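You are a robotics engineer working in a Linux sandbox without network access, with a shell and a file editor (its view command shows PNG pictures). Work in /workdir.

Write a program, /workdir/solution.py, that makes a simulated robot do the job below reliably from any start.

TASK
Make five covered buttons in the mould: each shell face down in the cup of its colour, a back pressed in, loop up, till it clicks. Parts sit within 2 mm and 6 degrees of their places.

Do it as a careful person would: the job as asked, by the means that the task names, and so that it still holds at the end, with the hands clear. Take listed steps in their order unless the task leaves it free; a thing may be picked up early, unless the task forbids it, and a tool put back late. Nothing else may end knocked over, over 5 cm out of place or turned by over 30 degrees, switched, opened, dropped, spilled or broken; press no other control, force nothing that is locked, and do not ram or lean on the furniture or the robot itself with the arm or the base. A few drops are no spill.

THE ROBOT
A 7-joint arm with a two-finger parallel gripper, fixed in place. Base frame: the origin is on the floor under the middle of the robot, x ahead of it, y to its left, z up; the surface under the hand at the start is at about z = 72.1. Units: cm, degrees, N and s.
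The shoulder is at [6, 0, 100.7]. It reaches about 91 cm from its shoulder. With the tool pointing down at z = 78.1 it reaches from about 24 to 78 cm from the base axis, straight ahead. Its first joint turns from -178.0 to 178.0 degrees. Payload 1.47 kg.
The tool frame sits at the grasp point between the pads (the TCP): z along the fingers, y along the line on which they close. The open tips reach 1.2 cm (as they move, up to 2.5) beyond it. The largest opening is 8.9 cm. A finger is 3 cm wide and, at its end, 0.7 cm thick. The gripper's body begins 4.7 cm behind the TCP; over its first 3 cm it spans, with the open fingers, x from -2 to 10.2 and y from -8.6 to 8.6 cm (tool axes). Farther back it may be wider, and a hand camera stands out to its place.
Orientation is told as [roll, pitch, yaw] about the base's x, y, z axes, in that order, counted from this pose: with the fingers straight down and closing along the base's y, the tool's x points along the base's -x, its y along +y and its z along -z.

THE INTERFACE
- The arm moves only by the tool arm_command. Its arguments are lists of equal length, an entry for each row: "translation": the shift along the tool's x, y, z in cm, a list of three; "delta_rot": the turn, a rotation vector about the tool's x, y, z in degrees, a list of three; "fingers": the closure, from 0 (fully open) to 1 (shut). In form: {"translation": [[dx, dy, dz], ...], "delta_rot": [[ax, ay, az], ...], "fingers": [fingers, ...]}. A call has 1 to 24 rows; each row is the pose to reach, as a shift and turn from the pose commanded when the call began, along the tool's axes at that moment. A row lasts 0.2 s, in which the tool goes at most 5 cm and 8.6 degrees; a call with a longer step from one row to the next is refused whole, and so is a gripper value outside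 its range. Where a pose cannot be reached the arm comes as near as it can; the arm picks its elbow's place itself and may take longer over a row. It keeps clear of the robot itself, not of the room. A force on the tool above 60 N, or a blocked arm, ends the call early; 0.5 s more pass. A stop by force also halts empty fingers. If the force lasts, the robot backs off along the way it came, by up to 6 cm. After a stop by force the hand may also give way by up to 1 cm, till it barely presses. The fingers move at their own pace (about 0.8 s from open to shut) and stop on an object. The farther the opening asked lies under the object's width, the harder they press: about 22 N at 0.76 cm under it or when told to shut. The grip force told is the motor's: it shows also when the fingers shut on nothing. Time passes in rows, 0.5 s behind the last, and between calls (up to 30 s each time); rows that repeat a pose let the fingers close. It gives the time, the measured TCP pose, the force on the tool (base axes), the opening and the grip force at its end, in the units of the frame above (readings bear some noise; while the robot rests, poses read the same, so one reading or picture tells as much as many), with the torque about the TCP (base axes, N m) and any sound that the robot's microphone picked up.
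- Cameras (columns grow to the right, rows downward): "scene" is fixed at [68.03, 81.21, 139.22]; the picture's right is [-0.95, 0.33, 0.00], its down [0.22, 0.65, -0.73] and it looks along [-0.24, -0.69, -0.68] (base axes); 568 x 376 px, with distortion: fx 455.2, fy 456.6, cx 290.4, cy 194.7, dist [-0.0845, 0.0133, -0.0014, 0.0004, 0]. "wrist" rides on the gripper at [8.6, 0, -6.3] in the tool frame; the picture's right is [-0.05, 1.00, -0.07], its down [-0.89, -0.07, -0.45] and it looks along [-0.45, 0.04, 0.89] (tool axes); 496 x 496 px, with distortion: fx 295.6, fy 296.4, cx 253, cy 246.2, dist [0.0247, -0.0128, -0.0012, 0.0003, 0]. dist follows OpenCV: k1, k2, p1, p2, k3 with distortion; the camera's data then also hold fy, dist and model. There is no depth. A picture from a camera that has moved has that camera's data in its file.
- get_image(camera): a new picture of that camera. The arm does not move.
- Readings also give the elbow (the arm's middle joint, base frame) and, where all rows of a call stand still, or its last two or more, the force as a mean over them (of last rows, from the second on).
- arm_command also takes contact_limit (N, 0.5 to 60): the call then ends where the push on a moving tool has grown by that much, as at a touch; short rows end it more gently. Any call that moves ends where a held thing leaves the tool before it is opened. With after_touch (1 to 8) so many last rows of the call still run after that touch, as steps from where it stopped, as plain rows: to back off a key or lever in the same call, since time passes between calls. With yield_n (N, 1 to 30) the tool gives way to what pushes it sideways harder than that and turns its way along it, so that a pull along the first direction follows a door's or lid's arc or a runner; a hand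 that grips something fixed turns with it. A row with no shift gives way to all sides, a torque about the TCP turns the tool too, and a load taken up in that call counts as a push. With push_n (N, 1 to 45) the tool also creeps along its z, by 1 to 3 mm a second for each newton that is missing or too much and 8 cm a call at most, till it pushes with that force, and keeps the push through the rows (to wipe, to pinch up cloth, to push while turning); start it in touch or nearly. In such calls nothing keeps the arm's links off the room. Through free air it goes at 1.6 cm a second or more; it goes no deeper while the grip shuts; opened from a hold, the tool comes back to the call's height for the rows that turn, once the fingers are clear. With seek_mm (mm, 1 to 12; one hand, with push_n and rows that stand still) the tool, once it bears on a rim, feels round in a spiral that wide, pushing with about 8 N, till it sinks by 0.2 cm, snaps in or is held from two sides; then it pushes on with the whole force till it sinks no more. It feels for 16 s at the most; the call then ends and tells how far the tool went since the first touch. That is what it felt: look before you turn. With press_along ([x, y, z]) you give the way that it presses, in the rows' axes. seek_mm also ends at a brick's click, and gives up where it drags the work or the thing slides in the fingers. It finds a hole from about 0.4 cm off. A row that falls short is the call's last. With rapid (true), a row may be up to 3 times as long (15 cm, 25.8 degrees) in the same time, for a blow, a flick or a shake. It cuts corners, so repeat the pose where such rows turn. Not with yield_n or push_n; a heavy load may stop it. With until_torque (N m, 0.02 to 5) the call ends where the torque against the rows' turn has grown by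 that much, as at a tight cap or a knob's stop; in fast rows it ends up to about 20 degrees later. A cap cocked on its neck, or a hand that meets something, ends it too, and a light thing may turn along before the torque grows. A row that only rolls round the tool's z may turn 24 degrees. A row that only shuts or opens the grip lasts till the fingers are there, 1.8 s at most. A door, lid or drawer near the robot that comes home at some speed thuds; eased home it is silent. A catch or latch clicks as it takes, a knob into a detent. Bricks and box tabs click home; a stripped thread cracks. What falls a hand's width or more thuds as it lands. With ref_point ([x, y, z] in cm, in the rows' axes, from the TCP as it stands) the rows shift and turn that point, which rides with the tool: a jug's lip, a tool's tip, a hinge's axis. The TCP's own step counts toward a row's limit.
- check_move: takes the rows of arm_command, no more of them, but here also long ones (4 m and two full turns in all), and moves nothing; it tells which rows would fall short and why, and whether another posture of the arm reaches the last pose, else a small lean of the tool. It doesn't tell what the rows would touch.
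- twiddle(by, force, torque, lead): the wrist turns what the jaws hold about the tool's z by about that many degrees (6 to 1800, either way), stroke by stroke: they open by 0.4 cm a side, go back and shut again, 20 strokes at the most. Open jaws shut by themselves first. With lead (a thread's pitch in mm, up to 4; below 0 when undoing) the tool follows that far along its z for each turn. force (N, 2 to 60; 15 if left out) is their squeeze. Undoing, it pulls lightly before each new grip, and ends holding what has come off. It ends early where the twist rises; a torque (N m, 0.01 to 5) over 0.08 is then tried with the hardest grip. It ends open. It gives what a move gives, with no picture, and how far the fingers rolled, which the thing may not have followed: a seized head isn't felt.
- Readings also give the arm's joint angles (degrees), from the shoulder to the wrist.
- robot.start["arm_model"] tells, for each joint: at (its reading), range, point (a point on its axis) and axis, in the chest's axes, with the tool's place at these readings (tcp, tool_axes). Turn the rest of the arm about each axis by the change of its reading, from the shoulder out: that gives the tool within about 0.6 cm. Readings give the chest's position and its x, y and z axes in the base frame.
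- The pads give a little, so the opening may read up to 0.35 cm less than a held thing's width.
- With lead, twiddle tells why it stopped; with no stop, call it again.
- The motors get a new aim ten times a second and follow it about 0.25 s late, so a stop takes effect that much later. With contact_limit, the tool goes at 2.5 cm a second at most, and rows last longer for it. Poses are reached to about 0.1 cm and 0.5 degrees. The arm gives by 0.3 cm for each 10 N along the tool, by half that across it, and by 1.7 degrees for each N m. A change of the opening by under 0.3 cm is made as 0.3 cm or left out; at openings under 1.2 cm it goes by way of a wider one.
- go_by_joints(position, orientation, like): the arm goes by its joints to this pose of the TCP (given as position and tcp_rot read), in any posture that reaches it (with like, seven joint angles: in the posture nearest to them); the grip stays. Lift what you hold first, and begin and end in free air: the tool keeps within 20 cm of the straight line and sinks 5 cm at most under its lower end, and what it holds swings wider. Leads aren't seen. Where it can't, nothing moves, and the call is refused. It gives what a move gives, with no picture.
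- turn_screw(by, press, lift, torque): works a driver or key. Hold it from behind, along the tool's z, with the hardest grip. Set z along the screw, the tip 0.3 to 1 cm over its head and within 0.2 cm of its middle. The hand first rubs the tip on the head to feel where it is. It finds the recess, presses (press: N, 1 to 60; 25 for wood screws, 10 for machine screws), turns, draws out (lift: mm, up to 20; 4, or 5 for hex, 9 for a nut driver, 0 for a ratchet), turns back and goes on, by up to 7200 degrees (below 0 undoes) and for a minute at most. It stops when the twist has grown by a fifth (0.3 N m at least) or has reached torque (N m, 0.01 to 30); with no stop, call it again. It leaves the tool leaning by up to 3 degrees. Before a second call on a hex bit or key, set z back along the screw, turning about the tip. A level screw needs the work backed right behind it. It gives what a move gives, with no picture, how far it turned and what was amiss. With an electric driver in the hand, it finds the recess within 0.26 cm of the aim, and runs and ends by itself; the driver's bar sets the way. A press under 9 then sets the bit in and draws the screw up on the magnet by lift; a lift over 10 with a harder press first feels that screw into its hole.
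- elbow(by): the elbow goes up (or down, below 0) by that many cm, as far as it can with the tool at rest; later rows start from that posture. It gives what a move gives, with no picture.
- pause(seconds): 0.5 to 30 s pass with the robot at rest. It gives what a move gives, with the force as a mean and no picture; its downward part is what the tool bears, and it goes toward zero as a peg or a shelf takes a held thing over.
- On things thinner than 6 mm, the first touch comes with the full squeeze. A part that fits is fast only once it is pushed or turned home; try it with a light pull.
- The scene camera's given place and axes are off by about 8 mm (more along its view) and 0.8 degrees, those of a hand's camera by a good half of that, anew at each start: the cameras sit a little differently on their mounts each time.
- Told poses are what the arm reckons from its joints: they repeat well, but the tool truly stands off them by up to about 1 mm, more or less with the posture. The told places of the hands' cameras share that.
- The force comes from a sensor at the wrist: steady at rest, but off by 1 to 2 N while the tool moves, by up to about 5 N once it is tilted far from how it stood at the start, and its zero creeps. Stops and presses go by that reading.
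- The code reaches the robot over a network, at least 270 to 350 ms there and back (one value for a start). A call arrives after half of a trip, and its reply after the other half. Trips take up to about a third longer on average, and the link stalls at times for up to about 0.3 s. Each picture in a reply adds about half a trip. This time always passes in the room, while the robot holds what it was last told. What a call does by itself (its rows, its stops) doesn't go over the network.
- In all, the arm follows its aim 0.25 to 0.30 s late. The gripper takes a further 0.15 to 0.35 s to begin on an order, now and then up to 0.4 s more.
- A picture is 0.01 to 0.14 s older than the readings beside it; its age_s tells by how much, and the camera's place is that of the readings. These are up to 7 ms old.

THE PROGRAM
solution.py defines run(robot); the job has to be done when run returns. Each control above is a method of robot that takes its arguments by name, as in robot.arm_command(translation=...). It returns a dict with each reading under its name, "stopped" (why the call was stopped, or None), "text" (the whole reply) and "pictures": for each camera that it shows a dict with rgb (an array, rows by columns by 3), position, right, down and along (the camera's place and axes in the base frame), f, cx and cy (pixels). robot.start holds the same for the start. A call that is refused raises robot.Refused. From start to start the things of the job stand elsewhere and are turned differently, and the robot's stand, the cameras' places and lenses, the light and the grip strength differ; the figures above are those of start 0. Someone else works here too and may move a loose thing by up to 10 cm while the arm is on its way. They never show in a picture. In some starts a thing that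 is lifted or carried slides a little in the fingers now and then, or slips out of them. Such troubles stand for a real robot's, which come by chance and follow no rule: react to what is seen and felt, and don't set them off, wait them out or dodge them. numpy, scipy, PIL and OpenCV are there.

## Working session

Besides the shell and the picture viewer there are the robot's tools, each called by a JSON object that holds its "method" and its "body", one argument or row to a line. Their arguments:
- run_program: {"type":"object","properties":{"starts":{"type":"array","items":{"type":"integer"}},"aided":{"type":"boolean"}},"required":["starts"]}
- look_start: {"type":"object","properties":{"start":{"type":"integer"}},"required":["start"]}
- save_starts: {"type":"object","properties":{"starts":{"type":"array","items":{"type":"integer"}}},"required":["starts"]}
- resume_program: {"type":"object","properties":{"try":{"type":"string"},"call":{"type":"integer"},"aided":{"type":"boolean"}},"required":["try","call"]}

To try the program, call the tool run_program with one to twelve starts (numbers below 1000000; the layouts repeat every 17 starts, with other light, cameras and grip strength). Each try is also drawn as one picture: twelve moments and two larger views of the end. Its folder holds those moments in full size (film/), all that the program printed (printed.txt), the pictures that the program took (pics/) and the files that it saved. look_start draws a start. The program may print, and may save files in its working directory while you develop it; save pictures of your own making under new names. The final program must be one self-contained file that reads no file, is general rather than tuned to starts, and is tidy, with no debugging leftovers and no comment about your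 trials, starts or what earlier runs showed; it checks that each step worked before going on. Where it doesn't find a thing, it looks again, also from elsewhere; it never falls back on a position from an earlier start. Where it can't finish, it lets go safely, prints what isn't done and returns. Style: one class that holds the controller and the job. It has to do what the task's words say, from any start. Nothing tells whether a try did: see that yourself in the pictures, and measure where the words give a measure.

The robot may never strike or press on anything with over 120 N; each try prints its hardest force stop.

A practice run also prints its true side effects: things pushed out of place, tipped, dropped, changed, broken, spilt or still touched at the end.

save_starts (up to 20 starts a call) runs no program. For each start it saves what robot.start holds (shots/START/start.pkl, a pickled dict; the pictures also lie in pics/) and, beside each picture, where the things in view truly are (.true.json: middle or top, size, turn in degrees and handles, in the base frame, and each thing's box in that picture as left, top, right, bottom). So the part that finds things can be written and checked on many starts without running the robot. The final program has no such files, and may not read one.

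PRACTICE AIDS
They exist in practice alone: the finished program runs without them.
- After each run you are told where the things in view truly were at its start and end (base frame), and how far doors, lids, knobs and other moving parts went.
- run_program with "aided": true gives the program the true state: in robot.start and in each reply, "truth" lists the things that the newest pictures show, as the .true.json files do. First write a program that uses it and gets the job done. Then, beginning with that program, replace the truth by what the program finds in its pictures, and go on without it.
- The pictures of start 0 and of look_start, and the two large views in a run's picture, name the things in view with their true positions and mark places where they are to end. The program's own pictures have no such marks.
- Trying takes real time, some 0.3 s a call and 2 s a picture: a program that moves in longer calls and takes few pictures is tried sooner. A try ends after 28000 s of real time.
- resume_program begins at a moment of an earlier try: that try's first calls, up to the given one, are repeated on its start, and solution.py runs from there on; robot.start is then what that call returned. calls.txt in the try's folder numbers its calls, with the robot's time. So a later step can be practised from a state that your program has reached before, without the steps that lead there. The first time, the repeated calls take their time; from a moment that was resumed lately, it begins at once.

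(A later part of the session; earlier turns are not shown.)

```bash
cd /workdir && ls -la src mine | head -80 && wc -l src/*.py && cat mk.sh
```

```text
mine:
total 383196
drwxr-xr-x 3 agent agent      4096 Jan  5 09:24 .
drwxr-xr-x 8 agent agent      4096 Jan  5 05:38 ..
-rw-r--r-- 1 agent agent 191199689 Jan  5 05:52 B.pkl
-rw-r--r-- 1 agent agent 178131204 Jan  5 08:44 D.pkl
-rw-r--r-- 1 agent agent    863422 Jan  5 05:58 R.pkl
-rw-r--r-- 1 agent agent     70254 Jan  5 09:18 S.py
-rw-r--r-- 1 agent agent      2970 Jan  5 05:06 base.py
-rw-r--r-- 1 agent agent      2162 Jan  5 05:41 cal.pkl
-rw-r--r-- 1 agent agent       549 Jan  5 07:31 calls.py
-rw-r--r-- 1 agent agent     26175 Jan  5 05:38 collect.py
-rw-r--r-- 1 agent agent       560 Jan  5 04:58 common.py
-rw-r--r-- 1 agent agent      1713 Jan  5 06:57 data.py
-rw-r--r-- 1 agent agent      2440 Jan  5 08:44 drops.py
-rw-r--r-- 1 agent agent       705 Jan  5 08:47 dshow.py
-rw-r--r-- 1 agent agent   2544208 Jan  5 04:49 e0.png
-rw-r--r-- 1 agent agent   2279703 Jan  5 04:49 e1.png
-rw-r--r-- 1 agent agent       374 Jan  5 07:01 ed.py
-rw-r--r-- 1 agent agent      1932 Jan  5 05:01 geo.py
-rw-r--r-- 1 agent agent    109795 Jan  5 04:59 lay.png
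-rw-r--r-- 1 agent agent     37925 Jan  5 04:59 layouts.pkl
-rw-r--r-- 1 agent agent      2046 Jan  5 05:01 m1.py
-rw-r--r-- 1 agent agent      2635 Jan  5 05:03 m2.py
-rw-r--r-- 1 agent agent      1301 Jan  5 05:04 m3.py
-rw-r--r-- 1 agent agent      4433 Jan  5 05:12 m_motion0.py
-rw-r--r-- 1 agent agent       734 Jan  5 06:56 moved.py
-rw-r--r-- 1 agent agent   2407960 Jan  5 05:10 o.png
-rw-r--r-- 1 agent agent      3567 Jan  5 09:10 o0.txt
-rw-r--r-- 1 agent agent      3555 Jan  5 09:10 o1.txt
-rw-r--r-- 1 agent agent       603 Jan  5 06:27 pics.py
-rw-r--r-- 1 agent agent   1192720 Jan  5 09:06 s.png
-rw-r--r-- 1 agent agent   2972756 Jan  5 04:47 scenes0.png
-rw-r--r-- 1 agent agent   2651607 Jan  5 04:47 scenes1.png
drwxr-xr-x 2 agent agent      4096 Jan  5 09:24 src_before_recovery
-rw-r--r-- 1 agent agent       518 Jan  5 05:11 t1.py
-rw-r--r-- 1 agent agent      1310 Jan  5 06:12 t10.py
-rw-r--r-- 1 agent agent      1089 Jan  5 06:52 t11.py
-rw-r--r-- 1 agent agent      1237 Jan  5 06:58 t12.py
-rw-r--r-- 1 agent agent      1688 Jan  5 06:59 t13.py
-rw-r--r-- 1 agent agent       803 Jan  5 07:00 t14.py
-rw-r--r-- 1 agent agent       283 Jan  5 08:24 t15.py
-rw-r--r-- 1 agent agent      2281 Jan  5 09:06 t16.py
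-rw-r--r-- 1 agent agent       826 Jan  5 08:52 t17.py
-rw-r--r-- 1 agent agent       650 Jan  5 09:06 t18.py
-rw-r--r-- 1 agent agent      1419 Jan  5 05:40 t2.py
-rw-r--r-- 1 agent agent       453 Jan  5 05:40 t3.py
-rw-r--r-- 1 agent agent       465 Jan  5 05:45 t4.py
-rw-r--r-- 1 agent agent      1239 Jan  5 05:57 t5.py
-rw-r--r-- 1 agent agent       792 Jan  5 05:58 t6.py
-rw-r--r-- 1 agent agent      1555 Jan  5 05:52 t7.py
-rw-r--r-- 1 agent agent      1645 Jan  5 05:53 t8.py
-rw-r--r-- 1 agent agent       878 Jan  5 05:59 t9.py
-rw-r--r-- 1 agent agent       123 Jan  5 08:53 two.sh
-rw-r--r-- 1 agent agent   3196531 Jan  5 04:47 wrists0.png
-rw-r--r-- 1 agent agent   2936595 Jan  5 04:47 wrists1.png
-rw-r--r-- 1 agent agent       288 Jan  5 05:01 x0.npy
-rw-r--r-- 1 agent agent   1568763 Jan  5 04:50 z.png

src:
total 116
drwxr-xr-x 2 agent agent  4096 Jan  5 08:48 .
drwxr-xr-x 8 agent agent  4096 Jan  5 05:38 ..
-rw-r--r-- 1 agent agent  4724 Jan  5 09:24 a_head.py
-rw-r--r-- 1 agent agent  4565 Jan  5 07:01 b_cam.py
-rw-r--r-- 1 agent agent  2658 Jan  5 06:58 b_rings.py
-rw-r--r-- 1 agent agent  4312 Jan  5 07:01 c_mould.py
-rw-r--r-- 1 agent agent  4186 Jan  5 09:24 d_parts.py
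-rw-r--r-- 1 agent agent  5360 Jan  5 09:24 d_tumbled.py
-rw-r--r-- 1 agent agent  4332 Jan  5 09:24 e_room.py
-rw-r--r-- 1 agent agent 14037 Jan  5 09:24 m_class.py
-rw-r--r-- 1 agent agent  7989 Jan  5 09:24 n_look.py
-rw-r--r-- 1 agent agent 22593 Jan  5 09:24 o_job.py
-rw-r--r-- 1 agent agent  5837 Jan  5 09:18 z_dev.py
  128 src/a_head.py
  104 src/b_cam.py
   49 src/b_rings.py
   74 src/c_mould.py
   73 src/d_parts.py
   96 src/d_tumbled.py
   74 src/e_room.py
  239 src/m_class.py
  158 src/n_look.py
  408 src/o_job.py
   98 src/z_dev.py
 1501 total
cd /workdir; cat src/[a-z]_*.py > mine/S.py
if [ "$1" = dev ]; then sed "s/^MODE = .*/MODE = '${2:-none}'/" mine/S.py > solution.py; fi
if [ "$1" = final ]; then cat src/[a-y]_*.py | grep -v '#DEV' > solution.py; fi
```

```bash
cd /workdir && cat src/a_head.py src/m_class.py
```

```text
"""Make five covered buttons: seat each shell in the cup of its colour and snap a back into it.

Lengths are in cm, angles in degrees, forces in N.  A hand pose is [x, y, z, spin, lean]: the point
between the fingertips, the hand's turn about the vertical (0: camera on the side away from the
robot) and its lean about the closing line (above 0: the fingers point toward the camera's side).
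The mould's layout is [x, y, yaw, scale].
"""
import itertools
from types import SimpleNamespace

import cv2
import numpy as np
from scipy import ndimage
from scipy.optimize import least_squares
from scipy.spatial.transform import Rotation

# The mould and the parts at nominal size; their common scale is measured.
CUP_PLACES = np.array([[-6.0, 2.9], [0.0, 2.9], [6.0, 2.9], [-3.0, -2.9], [3.0, -2.9]])
CUP_SIZES = ("large", "large", "large", "small", "small")
PLATE_HALF = np.array([9.25, 6.0])
PLATE_BARE = np.array([[-7.5, -4.5], [7.5, -4.5], [-7.5, -2.5], [7.5, -2.5], [0.0, -4.8]])
PLATE_TOP, CUP_FLOOR, CUP_TOP = 1.2, 1.8, 2.5
CUP_RADIUS = {"large": 2.4, "small": 1.95}
SHELL_RADIUS = {"large": 1.9, "small": 1.45}
SHELL_FLOOR, SHELL_TOP = 0.6, 1.1
DISC_TOP, LOOP_TOP, LOOP_HALF = 0.45, 1.65, np.array([0.6, 0.19])
METAL = {("shell", "large"): (1.4, 0.65), ("shell", "small"): (0.95, 0.65),  # radius and height of the bare disc
         ("back", "large"): (1.63, DISC_TOP), ("back", "small"): (1.18, DISC_TOP)}
BODY_TOP = {"shell": SHELL_TOP, "back": DISC_TOP}
DRUM = {"shell": (0.6, 0.33), "back": (0.33, 0.1)}  # the round body as its outline shows: its middle's height, half its own
SEAT = {"shell": CUP_FLOOR, "back": CUP_FLOOR + SHELL_FLOOR}  # where a part's foot is to rest
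PAINT = {"red": (185, 55, 60), "green": (60, 125, 75), "blue": (45, 70, 135),
         "yellow": (225, 185, 60), "pink": (225, 135, 165)}
COLOURS = {"large": ("red", "green", "blue"), "small": ("yellow", "pink")}

TABLE_ABOUT = 72.1
TALLEST = 25.0
FULL_OPENING = 8.9
TIP_REACH = 2.5
FINGER_SECTIONS = ((0.0, 1.3, 0.65), (1.5, 1.5, 0.95), (4.0, 1.5, 1.4), (5.0, 1.6, 2.4), (8.0, 1.8, 5.0))  # behind the tip, half width, thickness
FINGER_HALF = 1.4
RIM_GRIP, LOOP_GRIP = 0.48, 0.87  # how far the fingertips reach down past the top of what they hold
HOVER = 6.5
SURVEY_HEIGHT = TALLEST + 3.5
SPINS = np.arange(-150.0, 151, 5)
LEANS = np.arange(-45.0, 71, 5)
POINTING_DOWN = np.diag([-1.0, 1.0, -1.0])
UP = np.array([0.0, 0.0, 1.0])


# ---------------------------------------------------------------- geometry

def unit(v):
    return v / np.maximum(np.linalg.norm(v, axis=-1, keepdims=True), 1e-9)


def wrap(angle, period=360.0):
    return (angle + period / 2) % period - period / 2


def heading(angle):
    """Level unit vectors at these angles."""
    a = np.radians(angle)
    return np.stack([np.cos(a), np.sin(a), np.zeros_like(a)], -1)


def turned(xy, angle):
    """Plane vectors turned by an angle."""
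    c, s = np.cos(np.radians(angle)), np.sin(np.radians(angle))
    return np.stack([c * xy[..., 0] - s * xy[..., 1], s * xy[..., 0] + c * xy[..., 1]], -1)


def at_height(xy, z):
    xy = np.asarray(xy, float)
    return np.concatenate([xy, np.broadcast_to(z, xy.shape[:-1])[..., None]], -1)


def raised(pose, height):
    return pose + [0.0, 0.0, height, 0.0, 0.0]


def spokes(count):
    return heading(np.arange(count) * 360.0 / count)


def grid(*axes):
    """All combinations of the values, along a last axis."""
    return np.stack(np.meshgrid(*axes, indexing="ij"), -1)


def steps(most, count):
    """All rows of so many whole numbers from -most to most."""
    return grid(*[np.arange(-most, most + 1)] * count).reshape(-1, count)


def frame(axis):
    """Axes, as columns, of which this is the third."""
    across = unit(np.cross(axis, np.eye(3)[np.abs(axis).argmin()]))
    return np.column_stack([across, np.cross(axis, across), axis])


def tilt(axis):
    return np.degrees(np.arctan2(np.hypot(axis[0], axis[1]), axis[2]))


def turn_matrix(vector):
    return Rotation.from_rotvec(vector, degrees=True).as_matrix()


def tool_axes(tcp_rot):
    return Rotation.from_euler("xyz", tcp_rot, degrees=True).as_matrix() @ POINTING_DOWN


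def tip_reach(opening):
    """How far the fingertips lie beyond the TCP; they swing on links of 5.5 cm."""
    return TIP_REACH - 5.5 + np.sqrt(5.5 ** 2 - (opening / 2 - 0.9) ** 2)


def lean_cost(lean):
    return 0.003 * np.abs(lean) + 0.0004 * (lean - 35).clip(0) ** 2 + 0.001 * (lean + 30).clip(None, 0) ** 2


def righting_costs(slant):
    """The cost of each lean for setting down a part that the hand holds at this slant."""
    left = np.abs(wrap(np.asarray(slant)[..., None] - LEANS))
    return lean_cost(LEANS) + 0.025 * left + 0.001 * (left - 45).clip(0) ** 2


# ---------------------------------------------------------------- the robot

class ButtonMaker:
    """Holds the robot's controls and does the job.  A step that goes wrong raises RuntimeError."""

    def __init__(self, robot):
        self.robot = robot
        self.reading = robot.start
        model = robot.start["arm_model"]
        joints = np.array(model["point"], float)
        behind = joints[5] - np.array(model["tcp"], float)
        self.shoulder = np.array(robot.start["chest position"], float) + joints[0]
        self.upper_arm = np.linalg.norm(joints[3] - joints[0])
        self.forearm = np.linalg.norm(joints[5] - joints[3])
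        self.forearm_crank = np.linalg.norm(np.cross(joints[5] - joints[3], model["axis"][4])) / self.forearm
        self.wrist_back = TIP_REACH - behind @ np.array(model["axis"][6], float)
        self.wrist_aside = np.linalg.norm(np.cross(behind, model["axis"][6]))
        self.read_pose()
        self.camera = (robot.start["pictures"]["wrist"]["position"] - self.pose[:3]) @ self.aim_axes
        self.opening = FULL_OPENING
        self.mount, self.cast = np.zeros(6), np.zeros(3)
        self.table = TABLE_ABOUT
        self.layout = self.colours = self.edge = self.wood = self.room = self.held = self.lost = None
        self.parts = []
        self.seated, self.clicked = set(), set()
        self.random = np.random.default_rng(0)

    # ---- the arm's shape

    def bearing(self, place):
        return np.degrees(np.arctan2(place[..., 1] - self.shoulder[1], place[..., 0] - self.shoulder[0]))

    def polar(self, poses):
        """Poses with x and y exchanged for distance and bearing from the shoulder."""
        distance = np.linalg.norm(poses[..., :2] - self.shoulder[:2], axis=-1)
        return np.concatenate([np.stack([distance, self.bearing(poses)], -1), poses[..., 2:]], -1)

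    def cartesian(self, polar):
        xy = self.shoulder[:2] + polar[..., :1] * heading(polar[..., 1])[..., :2]
        return np.concatenate([xy, polar[..., 2:]], -1)

    def axes(self, poses):
        """The tool's axes, as columns."""
        level = heading(self.bearing(poses) + poses[..., 3])
        cos, sin = np.cos(np.radians(poses[..., 4:])), np.sin(np.radians(poses[..., 4:]))
        return np.stack([cos * level + sin * UP, np.cross(level, UP), sin * level - cos * UP], -1)

    def wrist_and_elbow(self, poses):
        """Where they are with the elbow up."""
        along = self.axes(poses)[..., 2]
        reach = poses[..., :3] - self.wrist_back * along - self.shoulder
        reach -= self.wrist_aside * unit(reach - (reach * along).sum(-1, keepdims=True) * along)
        span = np.linalg.norm(reach, axis=-1, keepdims=True)
        way = reach / span
        ahead = (span ** 2 + self.upper_arm ** 2 - self.forearm ** 2) / (2 * span)
        rise = np.sqrt(np.maximum(self.upper_arm ** 2 - ahead ** 2, 0)) * unit(UP - way * way[..., 2:])
        return self.shoulder + reach, self.shoulder + ahead * way + rise

    def wrist_bend(self, poses, wrist, elbow):
        """About the sine of the wrist's bend; near and below 0 its joints would flip over."""
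        hinge = heading(self.bearing(wrist) + 90)
        forearm = unit(wrist - elbow)
        under = unit(np.cross(hinge, forearm) - self.forearm_crank * forearm)
        down, aside = ((self.axes(poses)[..., 2] * way).sum(-1) for way in (under, hinge))
        return np.hypot(aside, down.clip(0)) + 0.6 * down.clip(None, 0)

    def hand_balls(self):
        """Balls that enclose the hand: x, y, z from the fingertips in the tool's axes, and radius."""
        gap = self.opening / 2 + (0.6 if self.held else 0.0)
        half = [[x, gap + 0.35, z, 0.65] for x in (-0.8, 0.0, 0.8) for z in (-0.65, -2.0)]
        half += [[0, gap + 0.8, -4.5, 1.8], [0, gap + 2.2, -7.5, 2.0], [0, gap + 2.5, -10.5, 2.0],
                 [0, 1.8, -11, 4.0], [0, 1.8, -15, 4.0]]
        middle = [[*self.camera - [0, 0, 0.7], 2.5], [-4.5, 0, -13, 2.6], [0, 0, -20, 5.0], [0, 0, -self.wrist_back, 6.0]]
        return np.concatenate([half, np.multiply(half, [1, -1, 1, 1]), middle])

    def room_distance(self, points):
        cells = np.moveaxis(points - self.room.corner, -1, 0)
        return ndimage.map_coordinates(self.room.distances, cells, order=1, mode="nearest")

    def open_ground(self, xy):
        """How far points on the table lie from its edge and from everything on it."""
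        spots = at_height(xy, self.table)
        gaps = [plate_distance(xy, self.layout), spots @ self.edge[0] - self.edge[1], self.room_distance(spots + 2 * UP)]
        gaps += [np.linalg.norm(spots - part.foot, axis=-1) - 2 for part in self.parts if part.trust > 0.4]
        return np.min(gaps, 0)

    def low_things(self, xy, parts):
        """How far points lie beside the plate, the cups, what is in them and these parts; and the tops of them all."""
        scale, cups = self.layout[3], cup_places(self.layout)
        posts = [(cups[cup], CUP_RADIUS[size], CUP_TOP) for cup, size in enumerate(CUP_SIZES)]
        posts += [(cups[cup], SHELL_RADIUS[CUP_SIZES[cup]], CUP_FLOOR + SHELL_TOP) for cup in self.seated]
        posts += [(cups[cup], LOOP_HALF[0], SEAT["back"] + LOOP_TOP) for cup in self.clicked]
        posts += [(part.foot[:2], body_radius(part), BODY_TOP[part.kind]) for part in parts]
        posts += [(part.foot[:2], LOOP_HALF[0], LOOP_TOP) for part in parts if part.kind == "back"]
        sides = [(np.linalg.norm(xy - place, axis=-1) - scale * radius).clip(0) for place, radius, _ in posts]
        tops = [top for _, _, top in posts]
        return np.stack([plate_distance(xy, self.layout), *sides], -1), self.table + scale * np.array([PLATE_TOP, *tops])

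    def crowding(self, poses, neighbours=None):
        """0 for poses within reach and well clear of everything, about 1 where something touches.

        The low things on the table, mould and parts, count only if these parts are given."""
        balls = self.hand_balls()
        hand = poses[..., None, :3] + balls[:, :3] @ np.swapaxes(self.axes(poses), -1, -2)
        wrist, elbow = self.wrist_and_elbow(poses)
        arm = wrist[..., None, :] + (elbow - wrist)[..., None, :] * np.linspace(0, 0.6, 4)[:, None]
        centres, radii = np.concatenate([hand, arm], -2), np.concatenate([balls[:, 3], [7.5, 6.5, 6.0, 6.0]])
        cost = (1 - (self.room_distance(centres) - radii).min(-1) / 3.0).clip(0) ** 2
        span = np.linalg.norm(wrist - self.shoulder, axis=-1)
        cost += 3 * (span - (self.upper_arm + self.forearm - 1.6)).clip(0) + (21 - span).clip(0)
        cost += 4 * (1 - self.wrist_bend(poses, wrist, elbow) / 0.3).clip(0) ** 2
        if neighbours is not None:
            sides, tops = self.low_things(hand[..., :2], neighbours)
            gaps = np.hypot(sides, (hand[..., 2:] - tops).clip(0)).min(-1) - balls[:, 3]
            cost += 0.5 * (1 - gaps.min(-1) / 0.6).clip(0) ** 2
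        return cost

    # ---- moving

    def read_pose(self):
        """Take the pose from the last reading."""
        self.aim_axes = axes = tool_axes(self.reading["tcp_rot"])
        tip = np.array(self.reading["position"], float) + TIP_REACH * axes[:, 2]
        spin = wrap(np.degrees(np.arctan2(axes[0, 1], -axes[1, 1])) - self.bearing(tip))
        self.pose = np.array([*tip, spin, np.degrees(np.arctan2(axes[2, 0], -axes[2, 2]))])

    def force(self):
        return np.array(self.reading.get("mean force", self.reading["wrist_force"]), float)

    def send(self, rows, **options):
        """Run poses as one call; true if nothing stopped it."""
        rows = np.array(rows, float)
        axes = self.axes(rows)
        shifts = rows[:, :3] - self.pose[:3] - TIP_REACH * (axes[:, :, 2] - self.aim_axes[:, 2])
        self.reading = self.robot.arm_command(
            translation=(shifts @ self.aim_axes).tolist(),
            delta_rot=Rotation.from_matrix(self.aim_axes.T @ axes).as_rotvec(degrees=True).tolist(),
            fingers=[float(np.clip(1 - self.opening / FULL_OPENING, 0, 1))] * len(rows), **options)
        self.pose, self.aim_axes = rows[-1], axes[-1]
        if self.reading["stopped"]:
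            self.read_pose()
        if self.held and self.reading["gripper_width"] < self.opening + 0.2:
            self.lost, self.held = self.held, None
            self.lost.foot = at_height(self.pose[:2] + (rows[0] - self.pose)[:2].clip(-3, 3), self.table)
            raise RuntimeError("the part slipped out of the fingers")
        return not self.reading["stopped"]

    def sweep(self, start, end, stride):
        """Poses on an arc round the shoulder, no more than a stride and a row's turn apart."""
        a, b = self.polar(start), self.polar(end)
        change = b - a
        length = np.linalg.norm([change[0], np.radians(change[1]) * max(a[0], b[0]), change[2]])
        turn = np.hypot(max(abs(change[1] + change[3]), abs(change[3])), change[4])
        count = max(1, int(np.ceil(max(length / stride, turn / 8.0))))
        return self.cartesian(a + change * np.linspace(0, 1, count + 1)[1:, None])

    def move(self, *poses, stride=4.2, **options):
        """Go through poses in free air."""
        stops = [self.pose, *np.array(poses, float)]
        rows = np.concatenate([self.sweep(a, b, stride) for a, b in zip(stops, stops[1:])])
        for part in np.array_split(rows, -(-len(rows) // 24)):
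            done = self.send(part, **options)
            self.read_pose()
            if not done or np.any(np.abs(self.pose - part[-1]) > [0.6, 0.6, 0.6, 4.0, 4.0]):
                raise RuntimeError(self.reading["stopped"] or "the arm fell short of a pose")

    def route(self, goal):
        """Stops on a short way to a pose, clear of the room; a held part goes round the mould, not across it."""
        ends = self.polar(np.array([self.pose, goal]))
        lowest = [30, -120, min(self.table + HOVER, *ends[:, 2]), -155, LEANS[0]]
        highest = [90, 150, self.table + 35, 155, LEANS[-1]]

        def costs(vias):
            stops = np.insert(vias, [0, vias.shape[1]], ends, axis=1)
            legs = np.diff(stops, axis=1)
            lengths = np.linalg.norm(legs * [1, 1, 2 if self.held else 1, 0.2, 0.4], axis=-1)
            path = self.cartesian(stops[:, :-1, None] + legs[:, :, None] * np.linspace(0, 1, 14)[:, None])
            crowding = self.crowding(path)
            rough = (1 - self.open_ground(path[..., :2]) / 3).clip(0) if self.held else 0.0
            return (lengths * (1 + 30 * crowding + 8 * rough).mean(-1)).sum(1) + 100 * crowding.max((1, 2))

        direct = self.crowding(np.array([self.pose, *self.sweep(self.pose, goal, 2.0)]))
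        if direct.max() <= max(direct[0], direct[-1]) + 0.01 and (not self.held or len(direct) < 4):
            return [goal]
        vias = np.array([ends + [[-inward, 0, up, 0, 0], [-later, 0, up, 0, 0]]
                         for inward in (0, 8, 16, 28) for later in (0, 8, 16, 28) for up in (0, 4, 10, 22)])
        vias = np.concatenate([vias[:, :1], vias.mean(1, keepdims=True), vias[:, 1:]], 1).clip(lowest, highest)
        for spread in np.geomspace(12, 1.5, 20):
            best = vias[np.argsort(costs(vias))[:8]]
            noise = self.random.normal(size=(18, *best.shape)) * (self.random.random((18, *best.shape)) < 0.3)
            tries = (best + noise * spread * [1, 1, 0.7, 5, 1.5]).reshape(-1, *best.shape[1:])
            vias = np.concatenate([best, tries.clip(lowest, highest)])
        return [*self.cartesian(vias[0]), goal]

    def travel(self, goal):
        """Go to a pose round whatever is in the way, after mending a flipped wrist or a sagging elbow."""
        joints = self.reading["joint angles"]
        sag = self.wrist_and_elbow(self.pose)[1][2] - self.reading["elbow"][2]
        if not self.held and (joints[5] < -15 or abs(joints[4]) > 130 or abs(joints[2]) > 90):
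            self.take_posture(self.bearing(self.pose))
        elif joints[5] > 10 and sag > 1.0:
            self.reading = self.robot.elbow(by=float(min(sag, 5) + 1))
            self.read_pose()
        self.move(*self.route(goal), stride=3.0 if self.held else 4.2)

    def take_posture(self, bearing):
        """Rise above everything, and go by the joints into the working posture with the elbow up."""
        high = self.polar(self.pose)
        high[[0, 2]] = min(high[0], 64), self.table + SURVEY_HEIGHT + 7
        try:
            self.move(*self.route(self.cartesian(high)) if self.room else [self.cartesian(high)])
        except RuntimeError:
            if self.pose[2] < self.table + SURVEY_HEIGHT:
                raise
        pose = self.cartesian(np.array([48.0, bearing, high[2], 0.0, 0.0]))
        turn = Rotation.from_matrix(self.axes(pose) @ POINTING_DOWN).as_euler("xyz", degrees=True)
        self.reading = self.robot.go_by_joints(position=(pose[:3] + TIP_REACH * UP).tolist(), orientation=turn.tolist(),
                                               like=[float(bearing), 0, 0, 100, 0, 80, 0])
        self.read_pose()

    def drawn_back(self, poses, height=HOVER):
        """Poses drawn back along the fingers, or more steeply, till the tips are this high over the table."""
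        along = self.axes(poses)[..., 2]
        slant = along[..., :2] / np.maximum(-along[..., 2:], np.linalg.norm(along[..., :2], axis=-1, keepdims=True))
        shift = at_height(-slant, 1.0) * (self.table + height - poses[..., 2:3])
        return np.concatenate([poses[..., :3] + shift, poses[..., 3:]], -1)

    def set_fingers(self, opening):
        self.opening = opening
        self.send([self.pose] * 2)

    def touch_down(self, pose, above, below):
        """Sink onto a pose till something bears the hand; tells how far above the pose it ends."""
        self.move(raised(pose, above), stride=0.5, contact_limit=6.0)
        for rows in np.array_split(self.sweep(raised(pose, above), raised(pose, -below), 0.08), int((above + below) // 1.8) + 1):
            if not self.send(rows, contact_limit=3.0):
                break
        return self.pose[2] - pose[2]
```

```bash
cd /workdir && cat src/n_look.py
```

```text
    # ---- looking

    def look(self):
        view = make_view(self.robot.get_image(camera="wrist")["pictures"]["wrist"], self.reading)
        remount(view, self.mount)
        mask_hand(view, 0.3 if self.mount.any() else 0.6)
        view.cast = self.cast
        return view

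    def find_mould(self):
        """Bring the arm into its working posture, high up, and find the mould roughly."""
        mould = spot_mould(make_view(self.robot.start["pictures"]["scene"]), self.shoulder, 90, self.table)
        first = self.bearing(mould.layout) if mould else 0.0
        self.take_posture(first)
        for bearing in (first, 0, 25, 50, 75, 100, -25, -50, -75):
            self.move(self.cartesian(np.array([52.0, bearing, self.table + SURVEY_HEIGHT, 0.0, 22.0])))
            view = self.look()
            mould = spot_mould(view, self.pose, 35, self.table)
            if mould:
                self.layout, share = outline_mould(view, self.table, mould.layout)
                if share > 0.4 and mould.cost < 0.3:
                    self.colours = mould.colours
                    return view
        raise RuntimeError("the mould was not found")

    def survey(self, shift=0.0):
        """Pictures of the table round the mould, from above everything that stands on it."""
        middle, views = self.bearing(self.layout) + shift, []
        for distance, aside, lean in ((42, -18, 25), (52, -42, 25), (74, -40, 30), (62, -22, 28), (77, -18, 36), (74, 0, 30),
                                      (77, 18, 36), (62, 22, 28), (74, 40, 30), (52, 42, 25), (42, 18, 25)):
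            pose = self.cartesian(np.array([distance, middle + aside, self.table + SURVEY_HEIGHT, 0.0, lean]))
            if self.room is not None and not views:
                self.travel(pose)
            else:
                self.move(pose)
            views.append(self.look())
        return views

    def calibrate(self, views, table_spread):
        """Fit the camera's mount, the table's height and the mould to the pictures that show it."""
        used = []
        for view in views:
            mould = spot_mould(view, self.layout, 22, self.table)
            layout, share = outline_mould(view, self.table, mould.layout if mould and mould.cost < 0.3 else self.layout)
            if share > 0.5:
                used.append((view, layout))
        if not used:
            raise RuntimeError("the mould went out of sight")
        latest = used[-1][1]
        used = [(view, layout) for view, layout in used if np.abs(cup_places(layout) - cup_places(latest)).max() < 3.0]
        first = [circle for view, layout in used for circle in mould_rings(view, self.table, layout)]

        def rings_at(x):
            for view in views:
                remount(view, x[:6])
            return [circle for view, _ in used for circle in mould_rings(view, x[6], x[7:])]

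        values, share = fit_rings(rings_at, [*np.zeros(6), self.table, *latest],
                                  [0.4, 0.4, 0.7, 0.5, 0.5, 0.5, table_spread, 3, 3, 20, 0.3], (0.1, 0.1, 0.05), first)
        self.mount, self.table, self.layout = values[:6], values[6], values[7:]
        self.cast = colour_cast([view for view, _ in used], self.table, self.layout)
        for view in views:
            remount(view, self.mount)
            mask_hand(view, 0.4)
            view.cast = self.cast
        note('calibrate', len(used), len(views), values, share)  #DEV

    def take_stock(self, views):
        """List the parts in survey pictures."""
        self.parts = []
        for view in views:
            self.note_parts(view, self.layout, 42)
        self.parts = [part for part in self.parts if part.foot @ self.edge[0] > self.edge[1]]
        note('stock', [(p.kind, p.size, p.colour, p.foot[:2], p.trust) for p in self.parts if p.trust > .3])  #DEV

    def map_table(self, views):
        """Find the table's edge, the parts and what else stands on it."""
        middle = at_height(self.layout[:2], self.table)
        self.edge = table_edge(views, middle, self.bearing(middle), at_height(cup_places(self.layout), self.table))
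        self.wood = wood_tint(views, middle)
        self.take_stock(views)
        sure = [part for part in self.parts if part.trust > 0.6]
        self.room = map_room(views, self.table, self.layout, sure, self.edge, self.wood)

    def note_parts(self, view, centre, half):
        """Bring the list of loose parts up to date round a place; gives those seen there."""
        def worth(part):
            return part.trust ** 2 / part.grain

        seen = [part for part in find_parts(view, centre, half, self.table, self.layout[3])
                if plate_distance(part.foot[:2], self.layout) > 0.5 and self.polar(part.foot)[0] < 92]
        for old in self.parts:
            if (np.abs(old.foot[:2] - centre[:2]).max() < half - 2 and grain(view, old.foot) < 0.1
                    and mask_at(view.open, project(view, old.foot + 1.5 * spokes(6))).all()):
                old.trust *= 0.55
        for part in seen:
            twins = [old for old in self.parts if np.linalg.norm(old.foot - part.foot) < 2.0]
            if all(worth(part) > worth(old) for old in twins):
                self.forget(part.foot)
                self.parts.append(part)
        return seen

    def forget(self, place):
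        self.parts = [part for part in self.parts if np.linalg.norm(part.foot[:2] - place[:2]) > 2.0]

    def neighbours(self, place):
        return [part for part in self.parts if part.trust > 0.5 and np.linalg.norm(part.foot[:2] - place[:2]) > 2.0]

    def look_at_mould(self, spin, height):
        """A picture of the whole mould from about this spin and height."""
        shifts = grid([-5, 0, 5], [-5, 0, 5], [0, 3, 8, 22], [-50, -25, 0, 25, 50], [0, 12, 25]).reshape(-1, 5)
        poses = [*self.layout[:2], self.table + height, spin, 0] + shifts
        poses[:, 3] = poses[:, 3].clip(SPINS[0], SPINS[-1])
        costs = 20 * self.crowding(poses) + np.abs(shifts) @ [0.03, 0.03, 0.03, 0.005, 0.01]
        self.travel(poses[costs.argmin()])
        return self.look()

    def prepare(self):
        """Find everything, and measure the camera's mount and the table's height."""
        overview = [self.find_mould(), *self.survey()]
        self.calibrate(overview, 0.3)
        self.map_table(overview)
        close = [self.look_at_mould(spin, height) for spin, height in ((-140, 12), (-70, HOVER), (10, 10), (130, HOVER))]
        self.calibrate(overview + close, 0.7)
        self.opening = 1.5
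        spot = self.free_spot(0.0)
        self.travel(self.drawn_back(spot))
        self.table += self.touch_down(spot, 1.2, 1.5)
        touched = self.reading["stopped"]
        note('table', self.table, self.force())  #DEV
        self.move(self.drawn_back(spot))
        if not touched:
            raise RuntimeError("the table was not felt")
        self.calibrate(overview + close, 0.001)
        self.map_table(overview)

    def track_mould(self, view):
        """Measure the mould anew, also if it was moved; false if the picture doesn't show it well."""
        def settle(layout):
            values, share = fit_rings(lambda x: mould_rings(view, self.table, np.append(x, self.layout[3])),
                                      layout[:3], [1.0, 1.0, 10.0], (0.2, 0.1, 0.08))
            note('track', values - self.layout[:3], share)  #DEV
            if share > 0.6:
                self.layout[:3] = values
            return share > 0.6

        if settle(self.layout):
            return True
        mould = spot_mould(view, self.layout, 24, self.table)
        return settle(outline_mould(view, self.table, mould.layout if mould else self.layout)[0])

    def regain_mould(self):
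        for spin, height in ((self.pose[3], 16), (0, 26), (90, 26), (-90, 26)):
            view = self.look_at_mould(spin, height)
            if self.track_mould(view):
                return view
        raise RuntimeError("the mould went out of sight")
```

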